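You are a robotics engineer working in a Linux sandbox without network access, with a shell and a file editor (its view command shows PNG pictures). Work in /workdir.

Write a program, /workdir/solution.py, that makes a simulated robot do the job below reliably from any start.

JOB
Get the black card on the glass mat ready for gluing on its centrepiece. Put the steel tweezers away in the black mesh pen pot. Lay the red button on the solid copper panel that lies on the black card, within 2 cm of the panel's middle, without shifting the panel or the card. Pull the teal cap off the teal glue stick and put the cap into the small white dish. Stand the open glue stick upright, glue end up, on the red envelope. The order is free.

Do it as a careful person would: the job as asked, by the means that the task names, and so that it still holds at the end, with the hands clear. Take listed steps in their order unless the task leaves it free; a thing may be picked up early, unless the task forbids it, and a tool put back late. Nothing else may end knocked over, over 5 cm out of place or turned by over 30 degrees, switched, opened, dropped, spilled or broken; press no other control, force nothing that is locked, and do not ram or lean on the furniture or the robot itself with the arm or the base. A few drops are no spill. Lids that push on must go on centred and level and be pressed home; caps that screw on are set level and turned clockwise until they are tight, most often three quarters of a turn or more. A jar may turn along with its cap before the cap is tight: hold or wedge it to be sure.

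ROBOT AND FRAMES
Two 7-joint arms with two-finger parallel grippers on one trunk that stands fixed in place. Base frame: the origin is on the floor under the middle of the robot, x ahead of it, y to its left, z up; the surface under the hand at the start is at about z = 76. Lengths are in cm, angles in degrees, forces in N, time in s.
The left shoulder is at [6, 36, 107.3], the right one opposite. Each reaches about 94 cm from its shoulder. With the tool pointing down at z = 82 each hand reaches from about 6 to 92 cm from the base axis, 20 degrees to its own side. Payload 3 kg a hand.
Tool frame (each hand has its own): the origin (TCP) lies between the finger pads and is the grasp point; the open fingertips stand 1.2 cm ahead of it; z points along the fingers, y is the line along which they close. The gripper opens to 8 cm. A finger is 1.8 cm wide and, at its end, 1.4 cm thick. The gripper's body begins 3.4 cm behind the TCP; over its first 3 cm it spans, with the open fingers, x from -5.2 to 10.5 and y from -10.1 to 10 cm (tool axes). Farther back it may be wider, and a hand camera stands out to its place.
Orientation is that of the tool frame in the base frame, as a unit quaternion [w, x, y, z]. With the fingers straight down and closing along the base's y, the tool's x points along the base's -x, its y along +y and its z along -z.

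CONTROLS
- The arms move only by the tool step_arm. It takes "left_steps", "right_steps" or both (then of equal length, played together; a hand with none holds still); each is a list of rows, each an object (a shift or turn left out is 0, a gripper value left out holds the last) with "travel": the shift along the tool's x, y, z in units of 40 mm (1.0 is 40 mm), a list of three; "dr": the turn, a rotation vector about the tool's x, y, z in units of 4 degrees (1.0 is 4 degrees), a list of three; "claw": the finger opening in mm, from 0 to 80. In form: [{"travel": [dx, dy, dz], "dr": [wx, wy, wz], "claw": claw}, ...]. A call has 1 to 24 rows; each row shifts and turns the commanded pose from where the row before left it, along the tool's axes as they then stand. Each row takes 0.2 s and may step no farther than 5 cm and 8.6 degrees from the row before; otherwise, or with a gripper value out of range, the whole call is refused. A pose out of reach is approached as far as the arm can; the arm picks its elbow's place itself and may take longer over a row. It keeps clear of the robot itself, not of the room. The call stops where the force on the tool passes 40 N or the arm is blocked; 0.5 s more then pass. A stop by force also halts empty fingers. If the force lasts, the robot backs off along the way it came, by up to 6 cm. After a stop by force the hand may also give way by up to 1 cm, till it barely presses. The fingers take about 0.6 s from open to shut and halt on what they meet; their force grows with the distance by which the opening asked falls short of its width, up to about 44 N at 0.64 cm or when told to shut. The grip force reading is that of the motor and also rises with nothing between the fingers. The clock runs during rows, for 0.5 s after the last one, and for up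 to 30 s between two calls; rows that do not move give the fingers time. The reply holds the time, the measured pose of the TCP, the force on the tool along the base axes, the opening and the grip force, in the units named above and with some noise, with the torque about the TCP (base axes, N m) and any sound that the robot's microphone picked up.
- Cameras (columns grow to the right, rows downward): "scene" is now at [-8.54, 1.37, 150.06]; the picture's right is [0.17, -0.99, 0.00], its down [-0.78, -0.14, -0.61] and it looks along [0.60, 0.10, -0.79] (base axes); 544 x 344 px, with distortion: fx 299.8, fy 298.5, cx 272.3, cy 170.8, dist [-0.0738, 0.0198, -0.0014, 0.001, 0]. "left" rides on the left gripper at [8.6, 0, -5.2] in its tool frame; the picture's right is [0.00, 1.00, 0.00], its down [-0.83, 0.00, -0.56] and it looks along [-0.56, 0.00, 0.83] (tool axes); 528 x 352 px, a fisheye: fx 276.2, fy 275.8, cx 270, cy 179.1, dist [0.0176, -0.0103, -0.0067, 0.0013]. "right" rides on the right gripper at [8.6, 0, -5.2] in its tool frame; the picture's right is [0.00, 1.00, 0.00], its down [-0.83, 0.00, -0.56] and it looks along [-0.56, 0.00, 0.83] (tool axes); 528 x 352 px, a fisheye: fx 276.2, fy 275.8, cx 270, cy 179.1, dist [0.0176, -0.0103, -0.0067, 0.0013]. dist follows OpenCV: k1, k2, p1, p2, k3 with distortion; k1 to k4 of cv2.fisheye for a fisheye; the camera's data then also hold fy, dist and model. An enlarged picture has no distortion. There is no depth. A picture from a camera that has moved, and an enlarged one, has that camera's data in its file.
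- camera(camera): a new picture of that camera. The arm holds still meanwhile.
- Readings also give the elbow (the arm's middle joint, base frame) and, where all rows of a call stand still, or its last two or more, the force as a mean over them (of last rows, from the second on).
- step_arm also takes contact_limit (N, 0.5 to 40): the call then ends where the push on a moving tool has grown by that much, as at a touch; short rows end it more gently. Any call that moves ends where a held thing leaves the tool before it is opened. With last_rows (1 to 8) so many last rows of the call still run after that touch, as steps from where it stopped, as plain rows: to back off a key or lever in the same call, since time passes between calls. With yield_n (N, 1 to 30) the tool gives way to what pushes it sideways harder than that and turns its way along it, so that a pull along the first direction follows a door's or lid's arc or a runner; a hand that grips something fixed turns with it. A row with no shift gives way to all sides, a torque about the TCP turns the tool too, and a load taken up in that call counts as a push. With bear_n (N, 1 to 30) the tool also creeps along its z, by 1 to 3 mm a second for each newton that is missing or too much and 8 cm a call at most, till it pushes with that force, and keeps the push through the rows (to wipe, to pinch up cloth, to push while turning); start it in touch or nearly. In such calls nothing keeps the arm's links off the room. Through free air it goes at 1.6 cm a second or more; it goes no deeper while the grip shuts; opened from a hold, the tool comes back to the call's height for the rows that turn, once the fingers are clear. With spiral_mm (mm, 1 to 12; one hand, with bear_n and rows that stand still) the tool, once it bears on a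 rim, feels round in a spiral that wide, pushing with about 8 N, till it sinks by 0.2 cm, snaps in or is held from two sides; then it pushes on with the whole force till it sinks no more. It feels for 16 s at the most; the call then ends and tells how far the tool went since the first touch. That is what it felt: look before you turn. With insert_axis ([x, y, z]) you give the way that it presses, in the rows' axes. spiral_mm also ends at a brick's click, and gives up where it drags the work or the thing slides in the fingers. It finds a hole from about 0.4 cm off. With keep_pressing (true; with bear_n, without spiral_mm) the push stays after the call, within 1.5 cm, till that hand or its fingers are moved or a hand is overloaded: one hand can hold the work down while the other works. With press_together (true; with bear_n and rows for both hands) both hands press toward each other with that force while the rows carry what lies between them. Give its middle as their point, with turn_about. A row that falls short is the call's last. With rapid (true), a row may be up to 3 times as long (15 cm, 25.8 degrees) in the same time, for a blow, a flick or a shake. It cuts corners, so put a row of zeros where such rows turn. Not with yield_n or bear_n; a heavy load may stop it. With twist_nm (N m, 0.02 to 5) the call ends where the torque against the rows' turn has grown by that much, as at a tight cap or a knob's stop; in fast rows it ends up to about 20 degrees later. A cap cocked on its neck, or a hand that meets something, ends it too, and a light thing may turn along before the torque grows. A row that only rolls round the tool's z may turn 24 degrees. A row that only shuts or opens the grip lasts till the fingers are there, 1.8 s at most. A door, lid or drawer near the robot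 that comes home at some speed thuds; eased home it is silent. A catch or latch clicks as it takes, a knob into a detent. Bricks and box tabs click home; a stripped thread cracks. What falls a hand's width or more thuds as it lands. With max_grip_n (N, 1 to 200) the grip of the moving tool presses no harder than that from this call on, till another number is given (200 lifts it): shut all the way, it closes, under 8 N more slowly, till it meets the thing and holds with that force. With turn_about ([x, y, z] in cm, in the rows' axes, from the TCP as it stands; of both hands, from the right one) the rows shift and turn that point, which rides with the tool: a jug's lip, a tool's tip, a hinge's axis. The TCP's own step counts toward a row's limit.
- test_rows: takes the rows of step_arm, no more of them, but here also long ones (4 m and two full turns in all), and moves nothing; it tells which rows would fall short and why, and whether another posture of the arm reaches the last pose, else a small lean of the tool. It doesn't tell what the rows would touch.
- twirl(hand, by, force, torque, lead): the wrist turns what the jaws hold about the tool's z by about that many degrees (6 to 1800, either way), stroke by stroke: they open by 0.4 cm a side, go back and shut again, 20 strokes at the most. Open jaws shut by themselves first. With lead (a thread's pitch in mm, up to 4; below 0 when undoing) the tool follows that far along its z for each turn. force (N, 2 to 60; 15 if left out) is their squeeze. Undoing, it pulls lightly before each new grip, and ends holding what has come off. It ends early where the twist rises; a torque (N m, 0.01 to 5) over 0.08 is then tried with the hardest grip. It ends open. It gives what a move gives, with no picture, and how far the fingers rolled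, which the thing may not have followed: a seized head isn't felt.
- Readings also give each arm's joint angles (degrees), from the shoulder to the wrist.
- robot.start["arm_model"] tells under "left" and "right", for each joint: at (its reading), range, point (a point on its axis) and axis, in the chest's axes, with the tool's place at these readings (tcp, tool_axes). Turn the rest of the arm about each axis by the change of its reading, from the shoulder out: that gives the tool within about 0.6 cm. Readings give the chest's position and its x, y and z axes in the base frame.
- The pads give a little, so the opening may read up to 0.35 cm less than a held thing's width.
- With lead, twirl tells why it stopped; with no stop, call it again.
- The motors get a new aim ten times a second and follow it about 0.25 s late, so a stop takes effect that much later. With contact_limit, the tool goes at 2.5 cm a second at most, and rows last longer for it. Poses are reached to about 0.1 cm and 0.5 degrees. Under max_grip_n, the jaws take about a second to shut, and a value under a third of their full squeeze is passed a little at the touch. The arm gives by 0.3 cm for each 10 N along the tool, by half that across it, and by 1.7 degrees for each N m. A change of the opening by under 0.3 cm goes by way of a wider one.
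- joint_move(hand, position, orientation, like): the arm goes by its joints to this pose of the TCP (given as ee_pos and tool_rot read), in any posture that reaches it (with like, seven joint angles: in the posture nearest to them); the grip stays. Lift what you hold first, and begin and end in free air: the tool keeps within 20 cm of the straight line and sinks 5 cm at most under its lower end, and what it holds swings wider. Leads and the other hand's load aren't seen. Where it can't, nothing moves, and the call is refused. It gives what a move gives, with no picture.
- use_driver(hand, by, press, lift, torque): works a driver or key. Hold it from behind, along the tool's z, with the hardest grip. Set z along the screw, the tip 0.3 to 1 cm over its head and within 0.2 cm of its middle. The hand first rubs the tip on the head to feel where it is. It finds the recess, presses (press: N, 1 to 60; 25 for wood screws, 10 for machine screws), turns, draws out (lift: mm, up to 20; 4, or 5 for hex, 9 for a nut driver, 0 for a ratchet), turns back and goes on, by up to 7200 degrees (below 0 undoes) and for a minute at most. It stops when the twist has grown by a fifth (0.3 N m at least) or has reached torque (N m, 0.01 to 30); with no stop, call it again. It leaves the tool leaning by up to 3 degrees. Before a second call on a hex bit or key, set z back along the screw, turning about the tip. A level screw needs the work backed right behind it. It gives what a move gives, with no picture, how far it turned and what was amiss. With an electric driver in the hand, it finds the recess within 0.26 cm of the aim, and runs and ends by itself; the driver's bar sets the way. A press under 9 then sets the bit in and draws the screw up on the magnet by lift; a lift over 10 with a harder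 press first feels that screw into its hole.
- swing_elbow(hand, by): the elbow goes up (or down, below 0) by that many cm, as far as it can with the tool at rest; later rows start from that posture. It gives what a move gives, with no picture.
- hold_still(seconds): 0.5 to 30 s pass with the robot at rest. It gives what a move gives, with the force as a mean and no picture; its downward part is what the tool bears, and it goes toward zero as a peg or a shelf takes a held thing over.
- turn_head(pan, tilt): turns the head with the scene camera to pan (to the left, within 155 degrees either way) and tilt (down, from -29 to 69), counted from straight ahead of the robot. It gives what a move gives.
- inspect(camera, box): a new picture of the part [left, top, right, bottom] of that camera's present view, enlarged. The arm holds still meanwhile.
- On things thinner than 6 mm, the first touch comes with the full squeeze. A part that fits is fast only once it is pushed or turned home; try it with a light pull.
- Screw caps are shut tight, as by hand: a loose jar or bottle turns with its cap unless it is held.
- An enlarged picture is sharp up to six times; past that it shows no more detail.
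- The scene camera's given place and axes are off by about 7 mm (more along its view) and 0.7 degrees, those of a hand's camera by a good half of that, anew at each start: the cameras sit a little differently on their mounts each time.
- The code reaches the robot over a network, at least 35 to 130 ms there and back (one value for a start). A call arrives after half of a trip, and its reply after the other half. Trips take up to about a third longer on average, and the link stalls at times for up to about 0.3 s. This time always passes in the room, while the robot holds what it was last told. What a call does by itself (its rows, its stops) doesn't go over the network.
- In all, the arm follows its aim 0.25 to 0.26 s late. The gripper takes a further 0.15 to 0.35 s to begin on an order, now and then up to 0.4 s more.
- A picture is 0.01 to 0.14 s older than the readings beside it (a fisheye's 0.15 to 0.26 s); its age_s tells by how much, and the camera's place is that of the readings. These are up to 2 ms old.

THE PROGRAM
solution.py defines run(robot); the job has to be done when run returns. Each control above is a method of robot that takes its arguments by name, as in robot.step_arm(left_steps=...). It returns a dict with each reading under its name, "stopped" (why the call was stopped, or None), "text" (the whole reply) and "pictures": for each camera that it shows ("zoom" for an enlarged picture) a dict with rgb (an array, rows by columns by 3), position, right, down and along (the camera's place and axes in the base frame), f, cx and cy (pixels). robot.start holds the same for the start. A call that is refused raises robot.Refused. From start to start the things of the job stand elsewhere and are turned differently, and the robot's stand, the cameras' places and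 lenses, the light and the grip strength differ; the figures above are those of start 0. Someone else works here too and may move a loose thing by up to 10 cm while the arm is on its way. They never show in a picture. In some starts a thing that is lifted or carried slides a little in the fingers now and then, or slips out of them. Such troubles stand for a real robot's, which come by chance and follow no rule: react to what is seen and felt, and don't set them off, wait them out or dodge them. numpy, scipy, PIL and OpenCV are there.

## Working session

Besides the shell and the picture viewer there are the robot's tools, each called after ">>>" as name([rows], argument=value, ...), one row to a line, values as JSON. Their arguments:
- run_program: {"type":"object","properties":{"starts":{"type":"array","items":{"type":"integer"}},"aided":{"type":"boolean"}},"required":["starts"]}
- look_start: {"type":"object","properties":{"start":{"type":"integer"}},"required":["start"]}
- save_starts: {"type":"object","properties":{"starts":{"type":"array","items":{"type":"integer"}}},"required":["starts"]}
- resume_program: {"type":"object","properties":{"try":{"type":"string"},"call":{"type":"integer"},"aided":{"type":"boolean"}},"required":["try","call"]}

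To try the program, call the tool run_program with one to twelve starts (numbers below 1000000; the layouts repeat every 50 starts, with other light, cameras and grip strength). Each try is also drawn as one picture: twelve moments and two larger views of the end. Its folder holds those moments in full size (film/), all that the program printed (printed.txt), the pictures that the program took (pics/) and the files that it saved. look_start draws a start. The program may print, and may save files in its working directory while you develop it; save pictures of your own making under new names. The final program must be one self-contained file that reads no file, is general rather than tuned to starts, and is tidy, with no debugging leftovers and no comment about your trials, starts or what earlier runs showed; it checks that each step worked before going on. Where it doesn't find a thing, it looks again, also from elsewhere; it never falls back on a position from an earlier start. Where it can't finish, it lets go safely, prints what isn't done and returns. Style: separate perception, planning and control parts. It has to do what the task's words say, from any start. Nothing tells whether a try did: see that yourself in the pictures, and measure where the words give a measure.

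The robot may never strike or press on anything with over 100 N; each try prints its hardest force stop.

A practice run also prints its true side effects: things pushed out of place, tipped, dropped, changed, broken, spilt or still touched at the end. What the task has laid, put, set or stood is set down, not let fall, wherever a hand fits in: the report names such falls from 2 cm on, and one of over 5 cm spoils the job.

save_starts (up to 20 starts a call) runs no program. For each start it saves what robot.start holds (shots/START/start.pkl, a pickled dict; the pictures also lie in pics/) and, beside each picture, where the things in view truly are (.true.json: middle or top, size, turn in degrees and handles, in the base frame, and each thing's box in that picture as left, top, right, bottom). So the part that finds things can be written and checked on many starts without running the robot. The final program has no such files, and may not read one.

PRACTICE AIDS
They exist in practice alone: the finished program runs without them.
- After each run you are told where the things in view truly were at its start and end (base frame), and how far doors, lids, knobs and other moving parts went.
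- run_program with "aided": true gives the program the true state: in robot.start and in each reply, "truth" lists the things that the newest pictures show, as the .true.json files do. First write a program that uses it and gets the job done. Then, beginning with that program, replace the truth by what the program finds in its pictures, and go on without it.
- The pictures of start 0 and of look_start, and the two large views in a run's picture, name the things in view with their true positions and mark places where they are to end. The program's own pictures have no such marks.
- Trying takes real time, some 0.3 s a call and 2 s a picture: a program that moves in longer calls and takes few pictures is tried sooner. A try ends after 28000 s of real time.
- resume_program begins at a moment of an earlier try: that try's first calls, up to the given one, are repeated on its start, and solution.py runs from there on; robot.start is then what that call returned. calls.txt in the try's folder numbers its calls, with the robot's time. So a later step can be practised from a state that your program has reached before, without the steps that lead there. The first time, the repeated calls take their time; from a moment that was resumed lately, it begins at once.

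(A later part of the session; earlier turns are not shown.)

```bash
cd /workdir && cat build.sh && wc -l src/* dev/*.py && cat src/a_common.py src/b1_views.py src/b2_search.py
```

```text
#!/bin/bash
# build.sh truth|dev|final
cd /workdir
case $1 in
 truth) cat src/a_common.py dev/truth_eyes.py src/c_planning.py src/c2_grips.py src/d_control.py src/e_job.py $2 dev/spy.py > solution.py;;
 dev) cat src/a_common.py src/b*.py src/c_planning.py src/c2_grips.py src/d_control.py src/e_job.py $2 dev/spy.py > solution.py;;
 final) cat src/a_common.py src/b*.py src/c_planning.py src/c2_grips.py src/d_control.py src/e_job.py > solution.py;;
esac
python3 -m py_compile solution.py && wc -l solution.py
   188 src/a_common.py
   142 src/b1_views.py
   144 src/b2_search.py
    90 src/b3_shapes.py
    77 src/b4_calibration.py
   181 src/b5_eyes.py
   190 src/c2_grips.py
   312 src/c_planning.py
   124 src/d_control.py
   389 src/e_job.py
   175 dev/b1_old.py
    55 dev/base.py
    10 dev/cache.py
    21 dev/collect.py
    26 dev/drops.py
    13 dev/e1.py
    20 dev/e2.py
    28 dev/e3.py
    54 dev/e4.py
     2 dev/ed.py
    73 dev/fake.py
    17 dev/grid.py
    40 dev/kin0.py
    26 dev/kin0b.py
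    12 dev/montage.py
    46 dev/pv.py
     7 dev/shots.py
    70 dev/spy.py
    26 dev/t1.py
    14 dev/t10.py
     9 dev/t11.py
    22 dev/t12.py
    20 dev/t13.py
    10 dev/t14.py
    33 dev/t15.py
     4 dev/t16.py
    21 dev/t17.py
    17 dev/t18.py
    12 dev/t19.py
     6 dev/t2.py
    15 dev/t20.py
    25 dev/t21.py
    11 dev/t3.py
     6 dev/t4.py
    11 dev/t5.py
    20 dev/t6.py
    34 dev/t7.py
     9 dev/t8.py
    16 dev/t9.py
    14 dev/t_plan.py
    37 dev/truth_eyes.py
  2924 total
"""Gets a card ready for gluing: button on the copper panel, tweezers in the pen pot,
glue stick opened and stood on the envelope, its cap in the dish.

The parts, in order: the things and their measures, perception (pictures to poses),
planning (poses to collision-free motions), control (motions to robot calls), and the job.
Lengths are in cm, angles in degrees, forces in N; a pose is a 4 x 4 matrix in the base frame.
"""
import copy
import itertools
import time
from dataclasses import dataclass, field, replace
from functools import cached_property

import cv2
import numpy as np
from scipy.optimize import least_squares
from scipy.spatial.transform import Rotation

# ======================================================================================
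# The things and their measures
# ======================================================================================

DESK = 76.0
MAT = DESK + 0.5
WORK_AREA = (12.0, 104.0, -46.0, 54.0)  # x from, x to, y from, y to

BUTTON_RADIUS, BUTTON_HEIGHT = 1.08, 0.38
TWEEZERS_LENGTH, TWEEZERS_HEIGHT = 12.0, 0.55
STICK_RADIUS, STICK_SHOULDER, STICK_LENGTH, GLUE_RADIUS = 1.22, 6.4, 8.7, 0.92
CAP_RADIUS, CAP_LENGTH = 1.25, 3.3
CAPPED_LENGTH = STICK_SHOULDER + CAP_LENGTH
POT_RADIUS, POT_FOOT_RADIUS, POT_HEIGHT, POT_FLOOR = 4.0, 3.65, 9.8, 0.35
PEN_RADIUS, PEN_LENGTH, PEN_CAP_LENGTH = 0.5, 14.1, 4.4
DISH_RADIUS, DISH_FLOOR_RADIUS, DISH_HEIGHT, DISH_FLOOR = 5.5, 3.3, 2.4, 0.8
PANEL_SIZE, CARD_SIZE, ENVELOPE_SIZE, MAT_SIZE = (11.7, 7.8), (14.3, 10.4), (16.2, 11.4), (61.0, 38.0)

X, Y, Z = np.eye(3)


@dataclass
class Thing:
    """Where a thing is.

    The origin is the middle of its underside, except for the tweezers and the cap (their
    middle). The tweezers' x points to the handle, the stick's z to its glue end.
    """
    name: str
    pose: np.ndarray
    capped: bool = False                      # of the stick
    pens: list = field(default_factory=list)  # of the pot: (foot, top) of each pen

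    @property
    def at(self):
        return self.pose[:3, 3]

    @property
    def upright(self):
        return abs(self.pose[2, 2]) > 0.8

    def balls(self):
        """Its bulk as rows of x, y, z, radius in its own frame."""
        if self.name == 'button':
            return np.array([[0.8 * np.cos(a), 0.8 * np.sin(a), 0.2, 0.25] for a in np.arange(8) * np.pi / 4])
        if self.name == 'tweezers':
            return np.array([[x, 0, 0, np.interp(x, [-6, -2, 1, 6], [0.1, 0.6, 0.65, 0.4])] for x in np.linspace(-5.9, 5.6, 13)])
        if self.name == 'cap':
            return np.array([[0, 0, z, CAP_RADIUS] for z in (-0.6, 0.6)])
        length = CAPPED_LENGTH if self.capped else STICK_LENGTH
        return np.array([[0, 0, z, CAP_RADIUS] for z in np.linspace(1.1, length - 1.1, 7)])


class Setback(Exception):
    """A step did not work; the job goes on from what is then seen and felt."""


class LostSight(Setback):
    """A thing is no longer where it was believed to be."""


def unit(v):
    return np.asarray(v, float) / np.linalg.norm(v, axis=-1, keepdims=True)


def heading(angle):
    a = np.radians(angle)
    return np.stack([np.cos(a), np.sin(a), np.zeros_like(a)], -1)


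def shift(offset):
    pose = np.eye(4)
    pose[:3, 3] = offset
    return pose


def turn(axis, angle):
    pose = np.eye(4)
    pose[:3, :3] = Rotation.from_rotvec(axis * angle, degrees=True).as_matrix()
    return pose


def as_pose(numbers):
    """Three shifts and a rotation vector as a pose; stacks give stacks."""
    numbers = np.asarray(numbers, float)
    poses = np.broadcast_to(np.eye(4), numbers.shape[:-1] + (4, 4)).copy()
    poses[..., :3, :3] = Rotation.from_rotvec(numbers[..., 3:], degrees=True).as_matrix()
    poses[..., :3, 3] = numbers[..., :3]
    return poses


def frame(origin, z, x):
    """The pose with this origin and z axis, and its x axis as near to x as can be."""
    z = unit(z)
    x = unit(x - z * np.dot(x, z))
    pose = shift(origin)
    pose[:3, :3] = np.stack([x, np.cross(z, x), z], 1)
    return pose


def backed(pose, distance):
    return pose @ shift(-distance * Z)


def lifted(pose, height):
    return shift(height * Z) @ pose


def inverse(pose):
    return np.linalg.inv(pose)


def carry(poses, points):
    """Points (k, 3) of a frame, for one pose or a stack of them, in the base frame."""
    return points @ np.swapaxes(poses[..., :3, :3], -1, -2) + poses[..., None, :3, 3]


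def apart(a, b):
    """Distance and angle between two poses."""
    angle = np.degrees(Rotation.from_matrix(a[:3, :3].T @ b[:3, :3]).magnitude())
    return np.linalg.norm(a[:3, 3] - b[:3, 3]), angle


def level_distance(a, b):
    return np.linalg.norm(np.asarray(a)[..., :2] - np.asarray(b)[..., :2], axis=-1)


def between(a, b, shares):
    """Poses along the straight way from pose a to pose b."""
    shares = np.asarray(shares, float)[:, None]
    swing = Rotation.from_matrix(a[:3, :3].T @ b[:3, :3]).as_rotvec()
    poses = np.tile(np.eye(4), (len(shares), 1, 1))
    poses[:, :3, :3] = a[:3, :3] @ Rotation.from_rotvec(swing * shares).as_matrix()
    poses[:, :3, 3] = a[:3, 3] + (b[:3, 3] - a[:3, 3]) * shares
    return poses


def distance_to_rod(points, a, b):
    along = np.clip((points - a) @ (b - a) / ((b - a) @ (b - a)), 0, 1)
    return np.linalg.norm(points - a - along[..., None] * (b - a), axis=-1)


def box_points(low, high, spacing):
    """Points all over the faces of a box."""
    ticks = [np.linspace(a, b, max(2, int(np.ceil((b - a) / spacing)) + 1)) for a, b in zip(low, high)]
    points = np.array(list(itertools.product(*ticks)))
    return points[(np.isclose(points, low) | np.isclose(points, high)).any(1)]


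# The hand in its tool frame, as boxes (low corner, high corner).
FINGERTIP = 1.2
HAND_BOXES = [
    ((-2.1, -10.3, -6.5), (2.1, 10.3, -3.5)),    # body, front
    ((-2.9, -10.3, -12.5), (2.9, 10.3, -6.5)),   # body, back
    ((-2.4, -8.8, -15.3), (2.4, 8.8, -12.5)),    # wrist grip
    ((-5.2, -1.8, -8.4), (-3.0, 1.8, -4.6)),     # block
    ((7.4, -1.3, -8.4), (10.5, 1.3, -5.3)),      # camera
    ((2.9, -0.6, -9.8), (7.4, 0.6, -7.8)),       # its bracket
]


def finger_boxes(gap):
    boxes = []
    for side in (-1, 1):
        for inner, outer, back, front in ((0.0, 1.4, -1.0, FINGERTIP), (0.8, 2.7, -3.5, -1.0)):
            y0, y1 = sorted((side * (gap / 2 + inner), side * (gap / 2 + outer)))
            boxes.append(((-0.9, y0, back), (0.9, y1, front)))
    return boxes


# ======================================================================================
# Perception
# ======================================================================================

# ---- Pictures -------------------------------------------------------------------------

WOOD = np.array([0.42, 0.345, 0.235])  # the desk's colour, to which every picture is balanced


@dataclass(eq=False)
class Camera:
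    """What has been learnt about a hand's camera."""
    mount: np.ndarray = field(default_factory=lambda: np.eye(4))  # its true pose in the frame of the given one
    gains: np.ndarray = field(default_factory=lambda: np.ones(3))  # that take its colour cast out


def ramp(values, zero, one):
    return np.clip((values - zero) / (one - zero), 0, 1)


def hue_and_saturation(rgb):
    red, green, blue = np.moveaxis(rgb, -1, 0)
    top = np.maximum(red, np.maximum(green, blue))
    hue = np.degrees(np.arctan2(3 ** 0.5 * (green - blue), 2 * red - green - blue))
    return hue, (top - np.minimum(red, np.minimum(green, blue))) / (top + 0.02)


def steel_map(rgb, scale):
    """Dull grey that is darker and more purple than the mat around it, or that crosses something coloured."""
    def odd(length):
        return int(length * scale) | 1

    coarse = np.clip(rgb * 160, 1, 255).astype(np.uint8)
    smooth = cv2.blur(cv2.medianBlur(coarse, odd(0.4)) / np.float32(160), (3, 3))
    around = cv2.medianBlur(coarse, odd(8.0)) / np.float32(160)
    red, green, blue = np.moveaxis(np.log(smooth / around), -1, 0)
    on_mat = ramp(green, 0.0, -0.18) * (0.2 + 0.8 * ramp(np.minimum(red, blue) - green, 0.0, 0.04))
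    saturation, light = hue_and_saturation(smooth)[1], smooth.mean(2)
    on_colour = ramp(cv2.morphologyEx(saturation, cv2.MORPH_CLOSE, np.ones((odd(2.5),) * 2)), 0.28, 0.38) * ramp(light, 1.1, 0.9)
    steel = np.maximum(on_mat, on_colour) * ramp(saturation, 0.3, 0.2) * ramp(light / around.mean(2), 0.32, 0.45)
    return cv2.morphologyEx(steel, cv2.MORPH_OPEN, np.ones((3, 3)))


def colour_maps(rgb, scale):
    """How much each pixel is of each colour, from 0 to 1.

    The desk has a brightness of about 1 in the picture, and about scale pixels to a cm.
    """
    hue, saturation = hue_and_saturation(rgb)
    light = rgb.mean(2)

    def tinted(middle, spread, weak, strong):
        return ramp(np.abs((hue - middle + 180) % 360 - 180), spread + 3, spread - 3) * ramp(saturation, weak, strong)

    grey = ramp(saturation, 0.36, 0.24)
    maps = {'red': tinted(-4, 14, 0.24, 0.38),
            'copper': tinted(19, 10, 0.50, 0.66),
            'yellow': tinted(40, 12, 0.56, 0.68),
            'teal': tinted(175, 28, 0.18, 0.34),
            'grey': grey * ramp(light, 0.25, 0.45),
            'white': grey * ramp(light, 0.75, 1.15),
            'black': ramp(light, 0.62, 0.3) * ramp(saturation * light, 0.2, 0.12),
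            'steel': steel_map(rgb, scale)}
    maps['red or glare'] = np.maximum(maps['red'], 0.6 * ramp(light, 1.3, 1.5))
    maps['teal or label'] = np.maximum(maps['teal'], 0.7 * maps['grey'])
    return {name: values.astype(np.float32) for name, values in maps.items()}


class View:
    """One picture of a hand's fisheye camera."""

    IMAGE_CIRCLE = 1.03  # in focal lengths

    def __init__(self, picture, camera):
        self.camera = camera
        self.rgb = cv2.GaussianBlur(picture['rgb'].astype(np.float32), (0, 0), 0.6)
        self.given = frame(picture['position'], picture['along'], np.asarray(picture['right']))
        self.focal = np.array([picture['f'], picture['fy']])
        self.centre = np.array([picture['cx'], picture['cy']])
        self.dist = np.asarray(picture['dist'])
        rows, columns = np.indices(self.rgb.shape[:2])
        radii = np.hypot(columns - self.centre[0], rows - self.centre[1])
        self.open = (radii < self.IMAGE_CIRCLE * self.focal[0]).astype(np.float32)  # 1 where nothing is in the way

    @property
    def pose(self):
        return self.given @ self.camera.mount

    @property
    def eye(self):
        return self.pose[:3, 3]

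    @cached_property
    def balanced(self):
        rgb = self.rgb * self.camera.gains.astype(np.float32)
        return rgb / np.float32(np.percentile(rgb[self.open > 0].mean(1), 70))

    @cached_property
    def colours(self):
        return colour_maps(self.balanced, self.focal[0] / np.clip(self.eye[2] - DESK, 11, 30))

    def _bend(self, angles):
        return angles * np.polyval(np.r_[self.dist[::-1], 1], angles ** 2)

    def project(self, points):
        pose = self.pose
        local = (points - pose[:3, 3]) @ pose[:3, :3]
        off_axis = np.sqrt(local[..., 0] ** 2 + local[..., 1] ** 2) + 1e-9
        angles = np.minimum(np.arctan2(off_axis, local[..., 2]), 1.35)
        return self.centre + self.focal * local[..., :2] * (self._bend(angles) / off_axis)[..., None]

    def bearings(self, pixels):
        """Directions of pixels in the camera's own frame."""
        flat = (pixels - self.centre) / self.focal
        bent = np.linalg.norm(flat, axis=-1, keepdims=True) + 1e-9
        table = np.linspace(0, 1.35, 400)
        angles = np.interp(bent, self._bend(table), table)
        return np.concatenate([flat / bent * np.sin(angles), np.cos(angles)], -1)

    def distance(self, points):
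        return np.linalg.norm(points - self.eye, axis=-1)

    def trust(self, points):
        """The weight of this view for things at these points: the nearer, the more it shows."""
        return np.minimum(1.0, 32.0 / self.distance(points)) ** 4

    @staticmethod
    def sample(image, pixels):
        grid = pixels.reshape(-1, pixels.shape[-2], 2).astype(np.float32)
        values = cv2.remap(image, grid, None, cv2.INTER_LINEAR, borderMode=cv2.BORDER_CONSTANT)
        return values.reshape(pixels.shape[:-1] + image.shape[2:])

    def without(self, bodies):
        """This view with what lies behind some convex bodies left out; each is given by points on it."""
        mask = np.zeros(self.open.shape, np.uint8)
        for points in bodies:
            ahead = points[unit(points - self.eye) @ self.pose[:3, 2] > 0.25]
            if len(ahead) > 2:
                cv2.fillConvexPoly(mask, cv2.convexHull(self.project(ahead).round().astype(np.int32)), 1)
        view = copy.copy(self)
        view.open = self.open * (cv2.dilate(mask, np.ones((7, 7))) == 0)
        return view


# ---- Fitting shapes to pictures -------------------------------------------------------

@dataclass
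class Shape:
    """What a thing looks like, in its own frame."""
    hull: np.ndarray      # points whose convex hull is its outline
    colour: str           # that tells its inside from the outside along the outline
    patches: list         # (colour, points, weight); a weight below 0 means that the colour does not belong there
    spacing: float        # of the places at which a search tries it
    enough: float         # the likeness at which it counts as found
    yaws: range = (0,)    # in which a search tries it
    rest: np.ndarray = field(default_factory=lambda: np.eye(4))  # its pose on a surface; its first patch lies over the origin
    least_seen: float = 0.4  # the share of it that has to be in view
    crispness: float = 0.5   # the share of its likeness that rests on its outline

    @property
    def middle(self):
        return self.hull.mean(0)

    @property
    def reach(self):
        return np.linalg.norm(self.hull - self.middle, axis=1).max()


def level_grid(area, spacing, height):
    x0, x1, y0, y1 = area
    return np.stack(np.broadcast_arrays(np.arange(x0, x1, spacing), np.arange(y0, y1, spacing)[:, None], height), -1).copy()


def outline(shape, pose, view, count=48):
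    """Points along the outline that a view sees, and their outward directions, in the shape's frame."""
    eye = carry(inverse(pose), view.eye[None])[0]
    axes = frame(eye, shape.middle - eye, np.array([0.8, 0.5, 0.33]))[:3, :3]
    local = (shape.hull - eye) @ axes
    flat = local[:, :2] / np.maximum(local[:, 2:], 0.5)
    corners = cv2.convexHull(flat.astype(np.float32), returnPoints=False)[:, 0]
    corners = np.r_[corners, corners[0]]
    run = np.r_[0, np.cumsum(np.linalg.norm(np.diff(flat[corners], axis=0), axis=1))]
    places = np.interp((np.arange(count) + 0.5) / count * run[-1], run, np.arange(len(run)))
    starts, ends = shape.hull[corners[places.astype(int)]], shape.hull[corners[places.astype(int) + 1]]
    points = starts + (ends - starts) * (places % 1)[:, None]
    across = unit(np.cross(ends - starts, points - eye))
    return points, across * np.sign(((points - shape.middle) * across).sum(1, keepdims=True))


def pooled(sightings, prior=0.25):
    """The mean of what several views show, each as (values, whether seen, trust); what none shows is the prior."""
    doubt = 0.04
    total = sum(trust * (values * seen).mean(-1) for values, seen, trust in sightings)
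    weight = sum(trust * seen.mean(-1) for _, seen, trust in sightings)
    return (total + doubt * prior) / (weight + doubt)


def colour_likeness(views, patches, poses, least_seen=0.5):
    """For each pose, from 0 to 1: how well the patches have their colours, if that share of them is in view."""
    likeness, shares = np.ones(len(poses)), []
    for colour, points, weight in patches:
        places, sightings = carry(poses, points), []
        for view in views:
            pixels = view.project(places)
            sightings.append((view.sample(view.colours[colour], pixels), view.sample(view.open, pixels), view.trust(places[:, 0])))
        likeness *= np.maximum(0, (weight < 0) + weight * pooled(sightings, prior=0.25 * (weight > 0)))
        shares.append(np.minimum(1, sum(seen * trust[:, None] for _, seen, trust in sightings) / 0.15).mean(1))
    return likeness ** (1 / len(patches)) * np.minimum(1, np.mean(shares, 0) / least_seen) ** 2


def edge_likeness(views, shape, poses, blur):
    """For each of some poses that lie close together, from 0 to 1: how well the outline runs along edges."""
    typical, sightings = poses[len(poses) // 2], []
    for view in views:
        points, outward = outline(shape, typical, view)
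        width = np.maximum(blur, 1.4 * view.distance(carry(typical, points)) / view.focal[0])[:, None]
        pixels = view.project(carry(poses, np.vstack([points - width * outward, points + width * outward])))
        inner, outer = np.split(np.log(view.sample(view.balanced, pixels) + 0.05), 2, axis=1)
        step = inner - outer
        step = step.mean(-1) ** 2 + 6 * step.var(-1)
        inner, outer = np.split(view.sample(view.colours[shape.colour], pixels), 2, axis=1)
        seen = np.minimum(*np.split(view.sample(view.open, pixels), 2, axis=1))
        sightings.append(((step / (step + 0.04) + inner - outer) / 2, seen, view.trust(poses[:, :3, 3])))
    return np.maximum(pooled(sightings), 0)


def refine(views, shape, pose, about, motions, first_step, stiffness=0.0):
    """The best pose nearby, and its likeness.

    motions: the ways in which it may move (shifts and turns in the frame about), each scaled to about 1 cm.
    stiffness: the likeness that a move by 1 cm has to gain.
    """
    ticks = np.array(list(itertools.product(range(-2, 3), repeat=len(motions))))
    amounts, step = np.zeros(len(motions)), first_step
    while True:
        tried = amounts + step * ticks
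        poses = about @ as_pose(tried @ motions) @ inverse(about) @ pose
        likeness = (colour_likeness(views, shape.patches, poses, shape.least_seen) ** (1 - shape.crispness)
                    * edge_likeness(views, shape, poses, 0.7 * step) ** shape.crispness)
        best = np.argmax(likeness - stiffness * np.linalg.norm(tried, axis=1))
        if step < 0.06:
            return poses[best], likeness[best]
        amounts, step = tried[best], step / 2


def level_motions(shape):
    """The ways in which a shape can move on the desk and look different."""
    return np.diag([1, 1, 0, 0, 0, 70 / shape.reach])[[0, 1, 5] if len(shape.yaws) > 1 else [0, 1]]


def distinct_best(poses, likeness, shape, count):
    """The best poses that are not near each other."""
    places, chosen = carry(poses, shape.hull), []
    while len(chosen) < count and likeness.max(initial=0) > 0.35:
        best = likeness.argmax()
        chosen.append(poses[best])
        likeness = np.where(np.abs(places - places[best]).max((1, 2)) < 0.6 + shape.reach / 4, 0, likeness)
    return chosen


def locate(views, shape, area, level, expected=None):
    """Where a shape that rests within an area fits best: (pose, likeness), or (None, 0).

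    level gives the height of the surface at points. The expected pose gets the benefit of the doubt.
    """
    grid = level_grid(area, shape.spacing, DESK)
    grid[..., 2] = level(grid)
    colour, points, _ = shape.patches[0]
    keys = grid + Z * carry(shape.rest, points)[:, 2].mean()
    shown = pooled([(view.sample(view.colours[colour], pixels)[..., None], view.sample(view.open, pixels)[..., None], view.trust(keys))
                    for view in views for pixels in [view.project(keys)]], prior=0.0)
    spots = grid[cv2.dilate(shown.astype(np.float32), np.ones((3, 3))) > 0.35]
    places = np.tile(np.eye(4), (len(spots), 1, 1))
    places[:, :3, 3] = spots
    starts = [] if expected is None else [expected]
    if len(spots):
        poses = [places @ turn(Z, yaw) @ shape.rest for yaw in shape.yaws]
        likeness = [colour_likeness(views, shape.patches, stack, shape.least_seen) for stack in poses]
        starts += distinct_best(np.concatenate(poses), np.concatenate(likeness), shape, 6)
    fits = [(0.0, None, 0.0)]
    for start in starts:
        about = shift(carry(start, shape.middle[None])[0])
        pose, likeness = refine(views, shape, start, about, level_motions(shape), max(0.4, shape.spacing / 2))
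        as_expected = start is expected and apart(pose, start)[0] < 0.8
        fits.append((likeness + 0.025 * as_expected, pose, likeness + 0.08 * as_expected))
    return max(fits, key=lambda fit: fit[0])[1:]
```

```bash
cd /workdir && cat src/b3_shapes.py src/b4_calibration.py src/b5_eyes.py
```

```text
# ---- What the things look like --------------------------------------------------------

def rings(*circles, count=12):
    """Points on circles about the z axis, each given as (radius, height)."""
    return np.vstack([radius * heading(np.arange(count) * 360 / count) + height * Z for radius, height in circles])


def turned_hull(*circles):
    return rings(*circles, count=40)


def border(size, outward, spacing=3.0):
    """Points all round a level rectangle, so far outside of it."""
    half = np.r_[np.divide(size, 2) + outward, 0]
    points = np.unique(box_points(-half, half + Z, spacing) * [1, 1, 0], axis=0)
    return points[np.isclose(np.abs(points), half)[:, :2].any(1)]


def rod(start, end, count):
    return np.linspace(start, end, count)


def mirrored(*points):
    return np.array([(x, side * y, z) for x, y, z in points for side in (-1, 1)])


def tweezers_shape():
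    top = mirrored((-5.8, 0.06, -0.1), (-2, 0.4, 0.2), (0.6, 0.62, 0.25), (3, 0.52, 0.1), (5.6, 0.42, -0.1), (6, 0.22, -0.15))
    body = np.vstack([rod((-5, 0, -0.1), (-3, 0, 0), 3), mirrored(*rod((-1, 0.25, 0.25), (4, 0.2, 0), 6))])
    around = mirrored((-3.5, 0.9, 0), (-2, 1.2, 0), (0, 1.4, 0), (2, 1.4, 0), (4, 1.2, 0), (5.5, 1.1, 0), (6.6, 0.2, -0.2))
    handle = mirrored(*rod((4.3, 0.26, 0), (5.6, 0.22, -0.1), 3))
    beside_point = mirrored(*rod((-4.6, 0.42, -0.1), (-5.8, 0.3, -0.1), 3))
    patches = [('steel', body, 1), ('steel', around, -1.3), ('steel', handle, 1), ('steel', beside_point, -0.8)]
    return Shape(np.vstack([top, top * [1, 1, 0] - 0.2 * Z]), 'steel', patches, 0.45, 0.62, range(0, 360, 6),
                 shift(TWEEZERS_HEIGHT / 2 * Z), least_seen=0.85, crispness=0.25)


def stick_shape(capped):
    label = ('teal or label', rod(0.6 * Z, 5.6 * Z, 6), 1)
    if capped:
        hull = turned_hull((STICK_RADIUS, 0), (CAP_RADIUS, CAPPED_LENGTH))
        patches = [('teal', rings((0.7, 7.0), (0.7, 9.3), count=6), 1), label, ('teal', rings((2.3, 8.5)), -1)]
    else:
        hull = turned_hull((STICK_RADIUS, 0), (STICK_RADIUS, STICK_SHOULDER), (GLUE_RADIUS, STICK_LENGTH))
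        patches = [('teal', rings((1.05, 6.1)), 1), ('white', rings((0.5, 8.4), count=6), 1), label, ('teal', rings((2.3, 5.0)), -1)]
    return Shape(hull, 'teal', patches, 0.45, 0.48, least_seen=0.85)


def lying(shape):
    """A round shape on its side."""
    key = shape.patches[0][1][:, 2].mean()
    beyond = [('teal', rod((0, -0.6, z), (0, 0.6, z), 3), -1) for z in (shape.hull[:, 2].min() - 1.5, shape.hull[:, 2].max() + 1.5)]
    return replace(shape, patches=shape.patches + beyond, enough=shape.enough + 0.07, yaws=range(0, 360, 12),
                   rest=shift((-key, 0, CAP_RADIUS)) @ turn(Y, 90))


def sheet_shape(size, colour, surround, spacing, enough, rest=0.0):
    """A flat rectangle; surround is the patch just outside of it."""
    inside = np.vstack([border(size, -size[1] / 12, size[1] / 4), border(size, -size[1] / 3.5, size[1] / 4)])
    return Shape(border(size, 0, 100), colour, [(colour, inside, 1), surround], spacing, enough, range(0, 180, 10), shift(rest * Z))


SHAPES = {
    'mat': sheet_shape(MAT_SIZE, 'grey', ('grey', border(MAT_SIZE, 3.0, 8), -1), 3.0, 0.45),
    'envelope': sheet_shape(ENVELOPE_SIZE, 'red', ('red', border(ENVELOPE_SIZE, 0.9), -1.5), 1.2, 0.62),
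    'panel': sheet_shape(PANEL_SIZE, 'copper', ('black', border(PANEL_SIZE, 0.65), 1), 0.8, 0.6, rest=0.1),
    'dish': Shape(turned_hull((DISH_RADIUS, DISH_HEIGHT), (3.0, 0)), 'white',
                  [('white', rings((3.0, DISH_HEIGHT), (4.7, DISH_HEIGHT)), 1), ('white', rings((6.4, DISH_HEIGHT), count=24), -0.7)], 0.8, 0.58),
    'pot': Shape(turned_hull((POT_RADIUS, POT_HEIGHT), (POT_RADIUS, POT_HEIGHT - 0.4), (POT_FOOT_RADIUS, 0)), 'black',
                 [('black', rings((1.8, POT_FLOOR), (3.1, POT_FLOOR)), 1), ('black', rings((3.85, POT_HEIGHT - 0.15), count=24), 1),
                  ('black', rings((5.0, 0), count=24), -1)], 0.4, 0.5),
    'button': Shape(turned_hull((BUTTON_RADIUS, 0), (BUTTON_RADIUS, BUTTON_HEIGHT)), 'red',
                    [('red or glare', rings((0.35, BUTTON_HEIGHT), (0.8, BUTTON_HEIGHT), count=8), 1), ('red', rings((1.7, 0.1)), -3)], 0.4, 0.55, least_seen=0.8),
    'tweezers': tweezers_shape(),
    'capped stick': stick_shape(True),
    'open stick': stick_shape(False),
    'cap': Shape(turned_hull((CAP_RADIUS, -CAP_LENGTH / 2), (CAP_RADIUS, CAP_LENGTH / 2)), 'teal',
                 [('teal', rings((0.7, -1.1), (0.7, 1.1), count=6), 1), ('teal', rings((2.4, 0.5)), -1)], 0.5, 0.58,
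                 rest=shift(CAP_LENGTH / 2 * Z), least_seen=0.8),
}

# A pen stands on the pot's floor by the wall and leans on the far side of the rim; its z points to its cap.
PEN_POSES = np.array([frame(foot, 3.02 * heading(bearing) + POT_HEIGHT * Z - foot, Z)
                      for bearing in range(0, 360, 3) for skew in range(-48, 49, 6)
                      for foot in [0.64 * Z - 2.95 * heading(bearing - skew)]])
PEN_PATCHES = [[(colour, rings(*((0.3, PEN_LENGTH - back) for back in (0.4, 1.6, 2.8, 4.0)), count=4), 1),
                ('grey', rings(*((0.25, height) for height in (2.5, 4.5, 6.5, 8.0, 9.2)), count=3), 1),
                (colour, rings((1.2, PEN_LENGTH - 1), (1.2, PEN_LENGTH - 3), count=6), -0.7)] for colour in ('red', 'yellow')]


# ---- Calibration ----------------------------------------------------------------------

def hit_level(pose, bearings, level):
    """Where rays of a camera meet a level plane; rays that do not point down end far away."""
    rays = bearings @ pose[:3, :3].T
    return pose[:3, 3] + rays * ((level - pose[2, 3]) / np.minimum(rays[..., 2], -0.01))[..., None]


def balance_colours(views, camera):
    """Sets the camera's gains so that the desk's wood has its known colour."""
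    grid, wood = level_grid(WORK_AREA, 1.0, DESK), []
    for view in (view for view in views if view.camera is camera):
        pixels = view.project(grid)
        rgb = view.sample(view.rgb, pixels)[view.sample(view.open, pixels) > 0.99]
        hue, saturation = hue_and_saturation(rgb)
        wood.extend(rgb[(hue > 22) & (hue < 55) & (saturation > 0.24) & (saturation < 0.6)])
    if wood:
        colour = np.median(wood / np.sum(wood, 1, keepdims=True), 0)
        camera.gains = WOOD / colour


def desk_map(view, grid):
    """The fine detail of the view as seen from straight above, and where that is valid."""
    pixels = view.project(grid)
    grey = np.log(view.sample(view.rgb, pixels).mean(2) + 15)
    valid = (view.sample(view.open, pixels) > 0.99) & (view.distance(grid) < 1.8 * (view.eye[2] - DESK))
    return cv2.GaussianBlur(grey, (0, 0), 0.9) - cv2.GaussianBlur(grey, (0, 0), 4), valid.astype(np.uint8)


def matches(first, second, parts, reach):
    """Marks that two desk maps both show, some from each part: (row, column, shift from one map to the other)."""
    half = 9
    both = cv2.erode(first[1] & second[1], np.ones((2 * half + 1,) * 2), borderValue=0)
    both[:half + reach], both[-half - reach:], both[:, :half + reach], both[:, -half - reach:] = 0, 0, 0, 0
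    for part in parts:
        corners = cv2.goodFeaturesToTrack(first[0], 90, 0.002, 12, mask=both & part, blockSize=9)
        for column, row in ([] if corners is None else corners[:, 0].astype(int)):
            patch = first[0][row - half:row + half + 1, column - half:column + half + 1]
            window = second[0][row - half - reach:row + half + reach + 1, column - half - reach:column + half + reach + 1]
            likeness = cv2.matchTemplate(window, patch, cv2.TM_CCOEFF_NORMED)
            _, best, _, (u, v) = cv2.minMaxLoc(likeness)
            rivals = cv2.circle(likeness.copy(), (u, v), 3, -1, -1)
            if best > 0.6 and rivals.max() < best - 0.08 and 0 < u < 2 * reach and 0 < v < 2 * reach:
                peak = [(low - high) / (2 * (low + high - 2 * best))
                        for low, high in (likeness[v, [u - 1, u + 1]], likeness[[v - 1, v + 1], u])]
                yield row, column, (u - reach + peak[0], v - reach + peak[1], 0)


def align_mounts(views, cameras, level):
    """Refines the cameras' mounts so that the views agree on the marks of desk and mat."""
    spacing = 0.14
    grid = level_grid(WORK_AREA, spacing, (DESK + MAT) / 2)
    levels = level(grid)
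    parts = [(levels == height).astype(np.uint8) for height in (DESK, MAT)]
    numbers = np.zeros(6 * len(cameras))
    for reach in (14, 5):
        maps = {view: desk_map(view, grid) for view in views}
        sightings = []
        for a, b in itertools.combinations(views, 2):
            marks = list(matches(maps[a], maps[b], parts, reach))
            if len(marks) > 3:
                rows, columns, shifts = (np.array(column) for column in zip(*marks))
                in_a, in_b = grid[rows, columns], grid[rows, columns] + spacing * shifts
                sightings.append((a, a.bearings(a.project(in_a)), b, b.bearings(b.project(in_b)), levels[rows, columns]))

        def misfits(numbers):
            mounts = dict(zip(cameras, as_pose(numbers.reshape(-1, 6))))
            gaps = [hit_level(a.given @ mounts[a.camera], in_a, heights) - hit_level(b.given @ mounts[b.camera], in_b, heights)
                    for a, in_a, b, in_b, heights in sightings]
            return np.concatenate([gap[:, :2].ravel() for gap in gaps] + [0.1 * numbers])

        for scale in (0.4, 0.08):
            numbers = least_squares(misfits, numbers, loss='cauchy', f_scale=scale).x
        for camera, mount in zip(cameras, as_pose(numbers.reshape(-1, 6))):
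            camera.mount = mount


# ---- Finding the things ---------------------------------------------------------------

BALL = unit([d for d in itertools.product((-1, 0, 1), repeat=3) if any(d)])


def ball_bodies(balls):
    return list(balls[:, None, :3] + balls[:, None, 3:] * BALL)


def hand_bodies(pose, gap):
    """The fingers with their links, and the front of the hand in slices, as convex bodies."""
    boxes = [((-2.1, y, -6.5), (2.1, y + 1.5, -3.5)) for y in np.arange(-10.5, 10, 1.5)] + finger_boxes(gap)
    boxes += [((-0.9, side * (gap / 2 + 1.6), -3.5), (0.9, side * (gap / 2 + 3.6), -2.0)) for side in (-1, 1)]
    return [carry(pose, np.array(list(itertools.product(*zip(low, high))))) for low, high in boxes]


def shape_of(thing, held=False):
    shape = SHAPES[thing.name if thing.name != 'stick' else 'capped stick' if thing.capped else 'open stick']
    return lying(shape) if thing.name in ('stick', 'cap') and not (thing.upright or held) else shape


def forms_of(name):
    """The ways in which a thing may be found: standing or lying, with or without its cap."""
    poses = [np.eye(4), turn(Y, 90)] if name in ('stick', 'cap') else [np.eye(4)]
    return [Thing(name, pose, capped) for pose in poses for capped in (False, True)[:1 + (name == 'stick')]]


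def resting(pose, shape, level):
    """The pose nearest to this one in which the shape rests at a level."""
    swing = pose[:3, :3] @ shape.rest[:3, :3].T
    yaw = np.degrees(np.arctan2(swing[1, 0] - swing[0, 1], swing[0, 0] + swing[1, 1]))
    rested = turn(Z, yaw if len(shape.yaws) > 1 else 0) @ shape.rest
    rested[:3, 3] = pose[0, 3], pose[1, 3], level + shape.rest[2, 3]
    return rested


def bodies_of(thing):
    """The convex bodies that a thing hides."""
    pens = [(np.array(ends)[:, None] + (PEN_RADIUS + 0.2) * BALL).reshape(-1, 3) for ends in thing.pens]
    return [carry(thing.pose, shape_of(thing).hull)] + pens


def find_pens(views, pot, before):
    """(foot, top) of each pen in the pot. They lean as they did before unless the views tell otherwise."""
    poses = shift(pot.at) @ PEN_POSES
    lines = carry(poses, rod(0 * Z, PEN_LENGTH * Z, 6))
    red, yellow = (colour_likeness(views, patches, poses) for patches in PEN_PATCHES)
    if before is not None:
        same = np.array(before.pens) + pot.at - before.at
        near = [np.abs(lines[:, [0, -1]] - pen).max((1, 2)) < 0.7 for pen in same]
        if all(likeness.max() < 0.6 or colour_likeness(views, patches[:1], poses[close]).max() > 0.55
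               for likeness, patches, close in zip((red, yellow), PEN_PATCHES, near)):
            return [tuple(pen) for pen in same]
    reds, yellows = np.argsort(-red)[:150], np.argsort(-yellow)[:150]
    gaps = np.linalg.norm(lines[reds, None] - lines[yellows], axis=-1).min(-1)
    together = red[reds, None] + yellow[yellows] - (gaps < 1.7 * PEN_RADIUS)
    i, j = np.unravel_index(together.argmax(), together.shape)
    return [tuple(lines[best, [0, -1]]) for best in (reds[i], yellows[j])]


class Eyes:
    """Takes pictures with the hands' cameras and finds the things in them."""

    NEAR = 14.0   # how far a close look searches around the place where a thing was
    SIGHT = 22.0  # beyond this, a close look sees a thing at too flat an angle to tell its place

    def __init__(self, robot, arms):
        self.robot, self.arms = robot, arms
        self.cameras = {arm: Camera() for arm in arms}
        self.mat = None

    def take(self, arm):
        """A view without the robot itself in it."""
        time.sleep(0.3)  # a picture is older than the readings beside it
        view = View(self.robot.camera(camera=arm.side)['pictures'][arm.side], self.cameras[arm])
        bodies = hand_bodies(arm.pose, arm.gap)
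        for other in self.arms:
            if other is not arm:
                bodies += hand_bodies(other.pose, other.gap) + ball_bodies(other.model.all_balls(other.posture))
        return view.without(bodies)

    def loads(self):
        return [body for arm in self.arms if arm.load for body in bodies_of(arm.held())]

    def level(self, points, dish=None):
        """The height of the desk, the mat or the dish's floor under points."""
        local = (points - self.mat[:3, 3]) @ self.mat[:3, :2]
        levels = np.where((np.abs(local) < np.divide(MAT_SIZE, 2)).all(-1), MAT, DESK)
        if dish is not None:
            levels = np.where(level_distance(points, dish.at) < DISH_RADIUS - 0.5, dish.at[2] + DISH_FLOOR, levels)
        return levels

    def area(self, around=None):
        """The free part of the desk, or what of it lies near a point."""
        x, y, _ = self.mat[:3, 3]
        low, high = np.array([x - 50, y - 50]), np.array([x + 22, y + 40])
        if around is not None:
            low, high = np.maximum(low, around[:2] - self.NEAR), np.minimum(high, around[:2] + self.NEAR)
        return low[0], high[0], low[1], high[1]

    def calibrate(self, views):
        """Learns the cameras' colours and mounts and the mat's place, once. Returns whether these are known."""
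        if self.mat is None:
            for camera in self.cameras.values():
                balance_colours(views, camera)
            mat, likeness = locate(views, SHAPES['mat'], WORK_AREA, lambda points: MAT)
            if likeness < SHAPES['mat'].enough:
                return False
            self.mat = mat
            align_mounts(views, list(self.cameras.values()), self.level)
            self.mat = refine(views, SHAPES['mat'], mat, mat, level_motions(SHAPES['mat']), 0.8)[0]
        return True

    def best_fit(self, views, forms, area, things, wariness=0.0):
        """The thing in whichever of its forms fits best, if any fits well enough. things: what is believed."""
        before, fits = things.get(forms[0].name), []
        dish = things.get('dish') if forms[0].name in ('cap', 'button') else None
        for form in forms:
            shape = shape_of(form)
            alike = before is not None and (before.capped, before.upright) == (form.capped, form.upright)
            expected = resting(before.pose, shape, self.level(before.at, dish)) if alike else None
            pose, likeness = locate(views, shape, area, lambda points: self.level(points, dish), expected)
            if likeness > shape.enough + wariness:
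                fits.append((likeness - shape.enough, replace(form, pose=pose)))
        return max(fits, key=lambda fit: fit[0])[1] if fits else None

    def find(self, views, forms, area, believed, found, wariness=0.0):
        """One thing, or None. believed: the things as they were; found: those that these views have shown."""
        name = forms[0].name
        before, things = believed.get(name), {**believed, **found}
        if name == 'tweezers' and before is not None and not before.upright and 'pot' in believed and 'pot' in things:
            # The mesh hides tweezers that were stood in the pot: they are there unless they lie beside it.
            fallen = self.best_fit(views, forms_of(name), self.area(things['pot'].at), things, wariness=0.1)
            return fallen or replace(before, pose=shift(things['pot'].at - believed['pot'].at) @ before.pose)
        thing = self.best_fit(views, forms, area, things, wariness)
        if thing is not None and name == 'pot':
            thing.pens = find_pens(views, thing, before)
        return thing

    def survey(self, views, believed, held, guess=False):
        """All the things that the views show, the tall ones first since they hide others.

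        With guess, a poorer fit will do; a close look has to bear it out before the thing is touched.
        """
        views, found = [view.without(self.loads()) for view in views], {}
        for name in ('pot', 'stick', 'dish', 'cap', 'envelope', 'panel', 'button', 'tweezers'):
            if name in held or name == 'cap' and 'stick' in found and found['stick'].capped:
                continue
            thing = self.find(views, forms_of(name), self.area(), believed, found, -0.12 * guess)
            if thing is not None:
                found[name] = thing
                if name in ('pot', 'stick', 'cap'):
                    views = [view.without(bodies_of(thing)) for view in views]
        return found

    def close_look(self, arm, name, believed):
        """The named thing, if a new picture shows it near its place, and the tall things that have been moved."""
        view, found = self.take(arm).without(self.loads()), {}
        for other in ('pot', 'stick', name):
            if other in believed:
                before = believed[other]
                thing = self.find([view], [before], self.area(before.at), believed, found)
                if thing is not None and (other == name or level_distance(thing.at, before.at) > 2.0
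                                          and level_distance(thing.at, view.eye) < self.SIGHT):
                    found[other] = thing
                view = view.without(bodies_of(found.get(other, before)))
            if other == name:
                break
        return found

    def look_at_load(self, holder, taker):
        """The stick or the tweezers as they really lie in the holder's fingers: they may have slid lengthwise."""
        views, held = [self.take(holder), self.take(taker)], holder.held()
        lengthwise = np.r_[Z if held.name == 'stick' else X, 0, 0, 0][None]
        shape = replace(shape_of(held, held=True), least_seen=0.3, crispness=0.6)
        pose, _ = refine(views, shape, held.pose, held.pose, lengthwise, 0.4, stiffness=0.03)
        if held.name == 'stick' and apart(pose, held.pose)[0] < 0.75:
            return holder.load  # the height of the grip is known better than the pictures tell it
        return replace(held, pose=inverse(holder.pose) @ pose)
```

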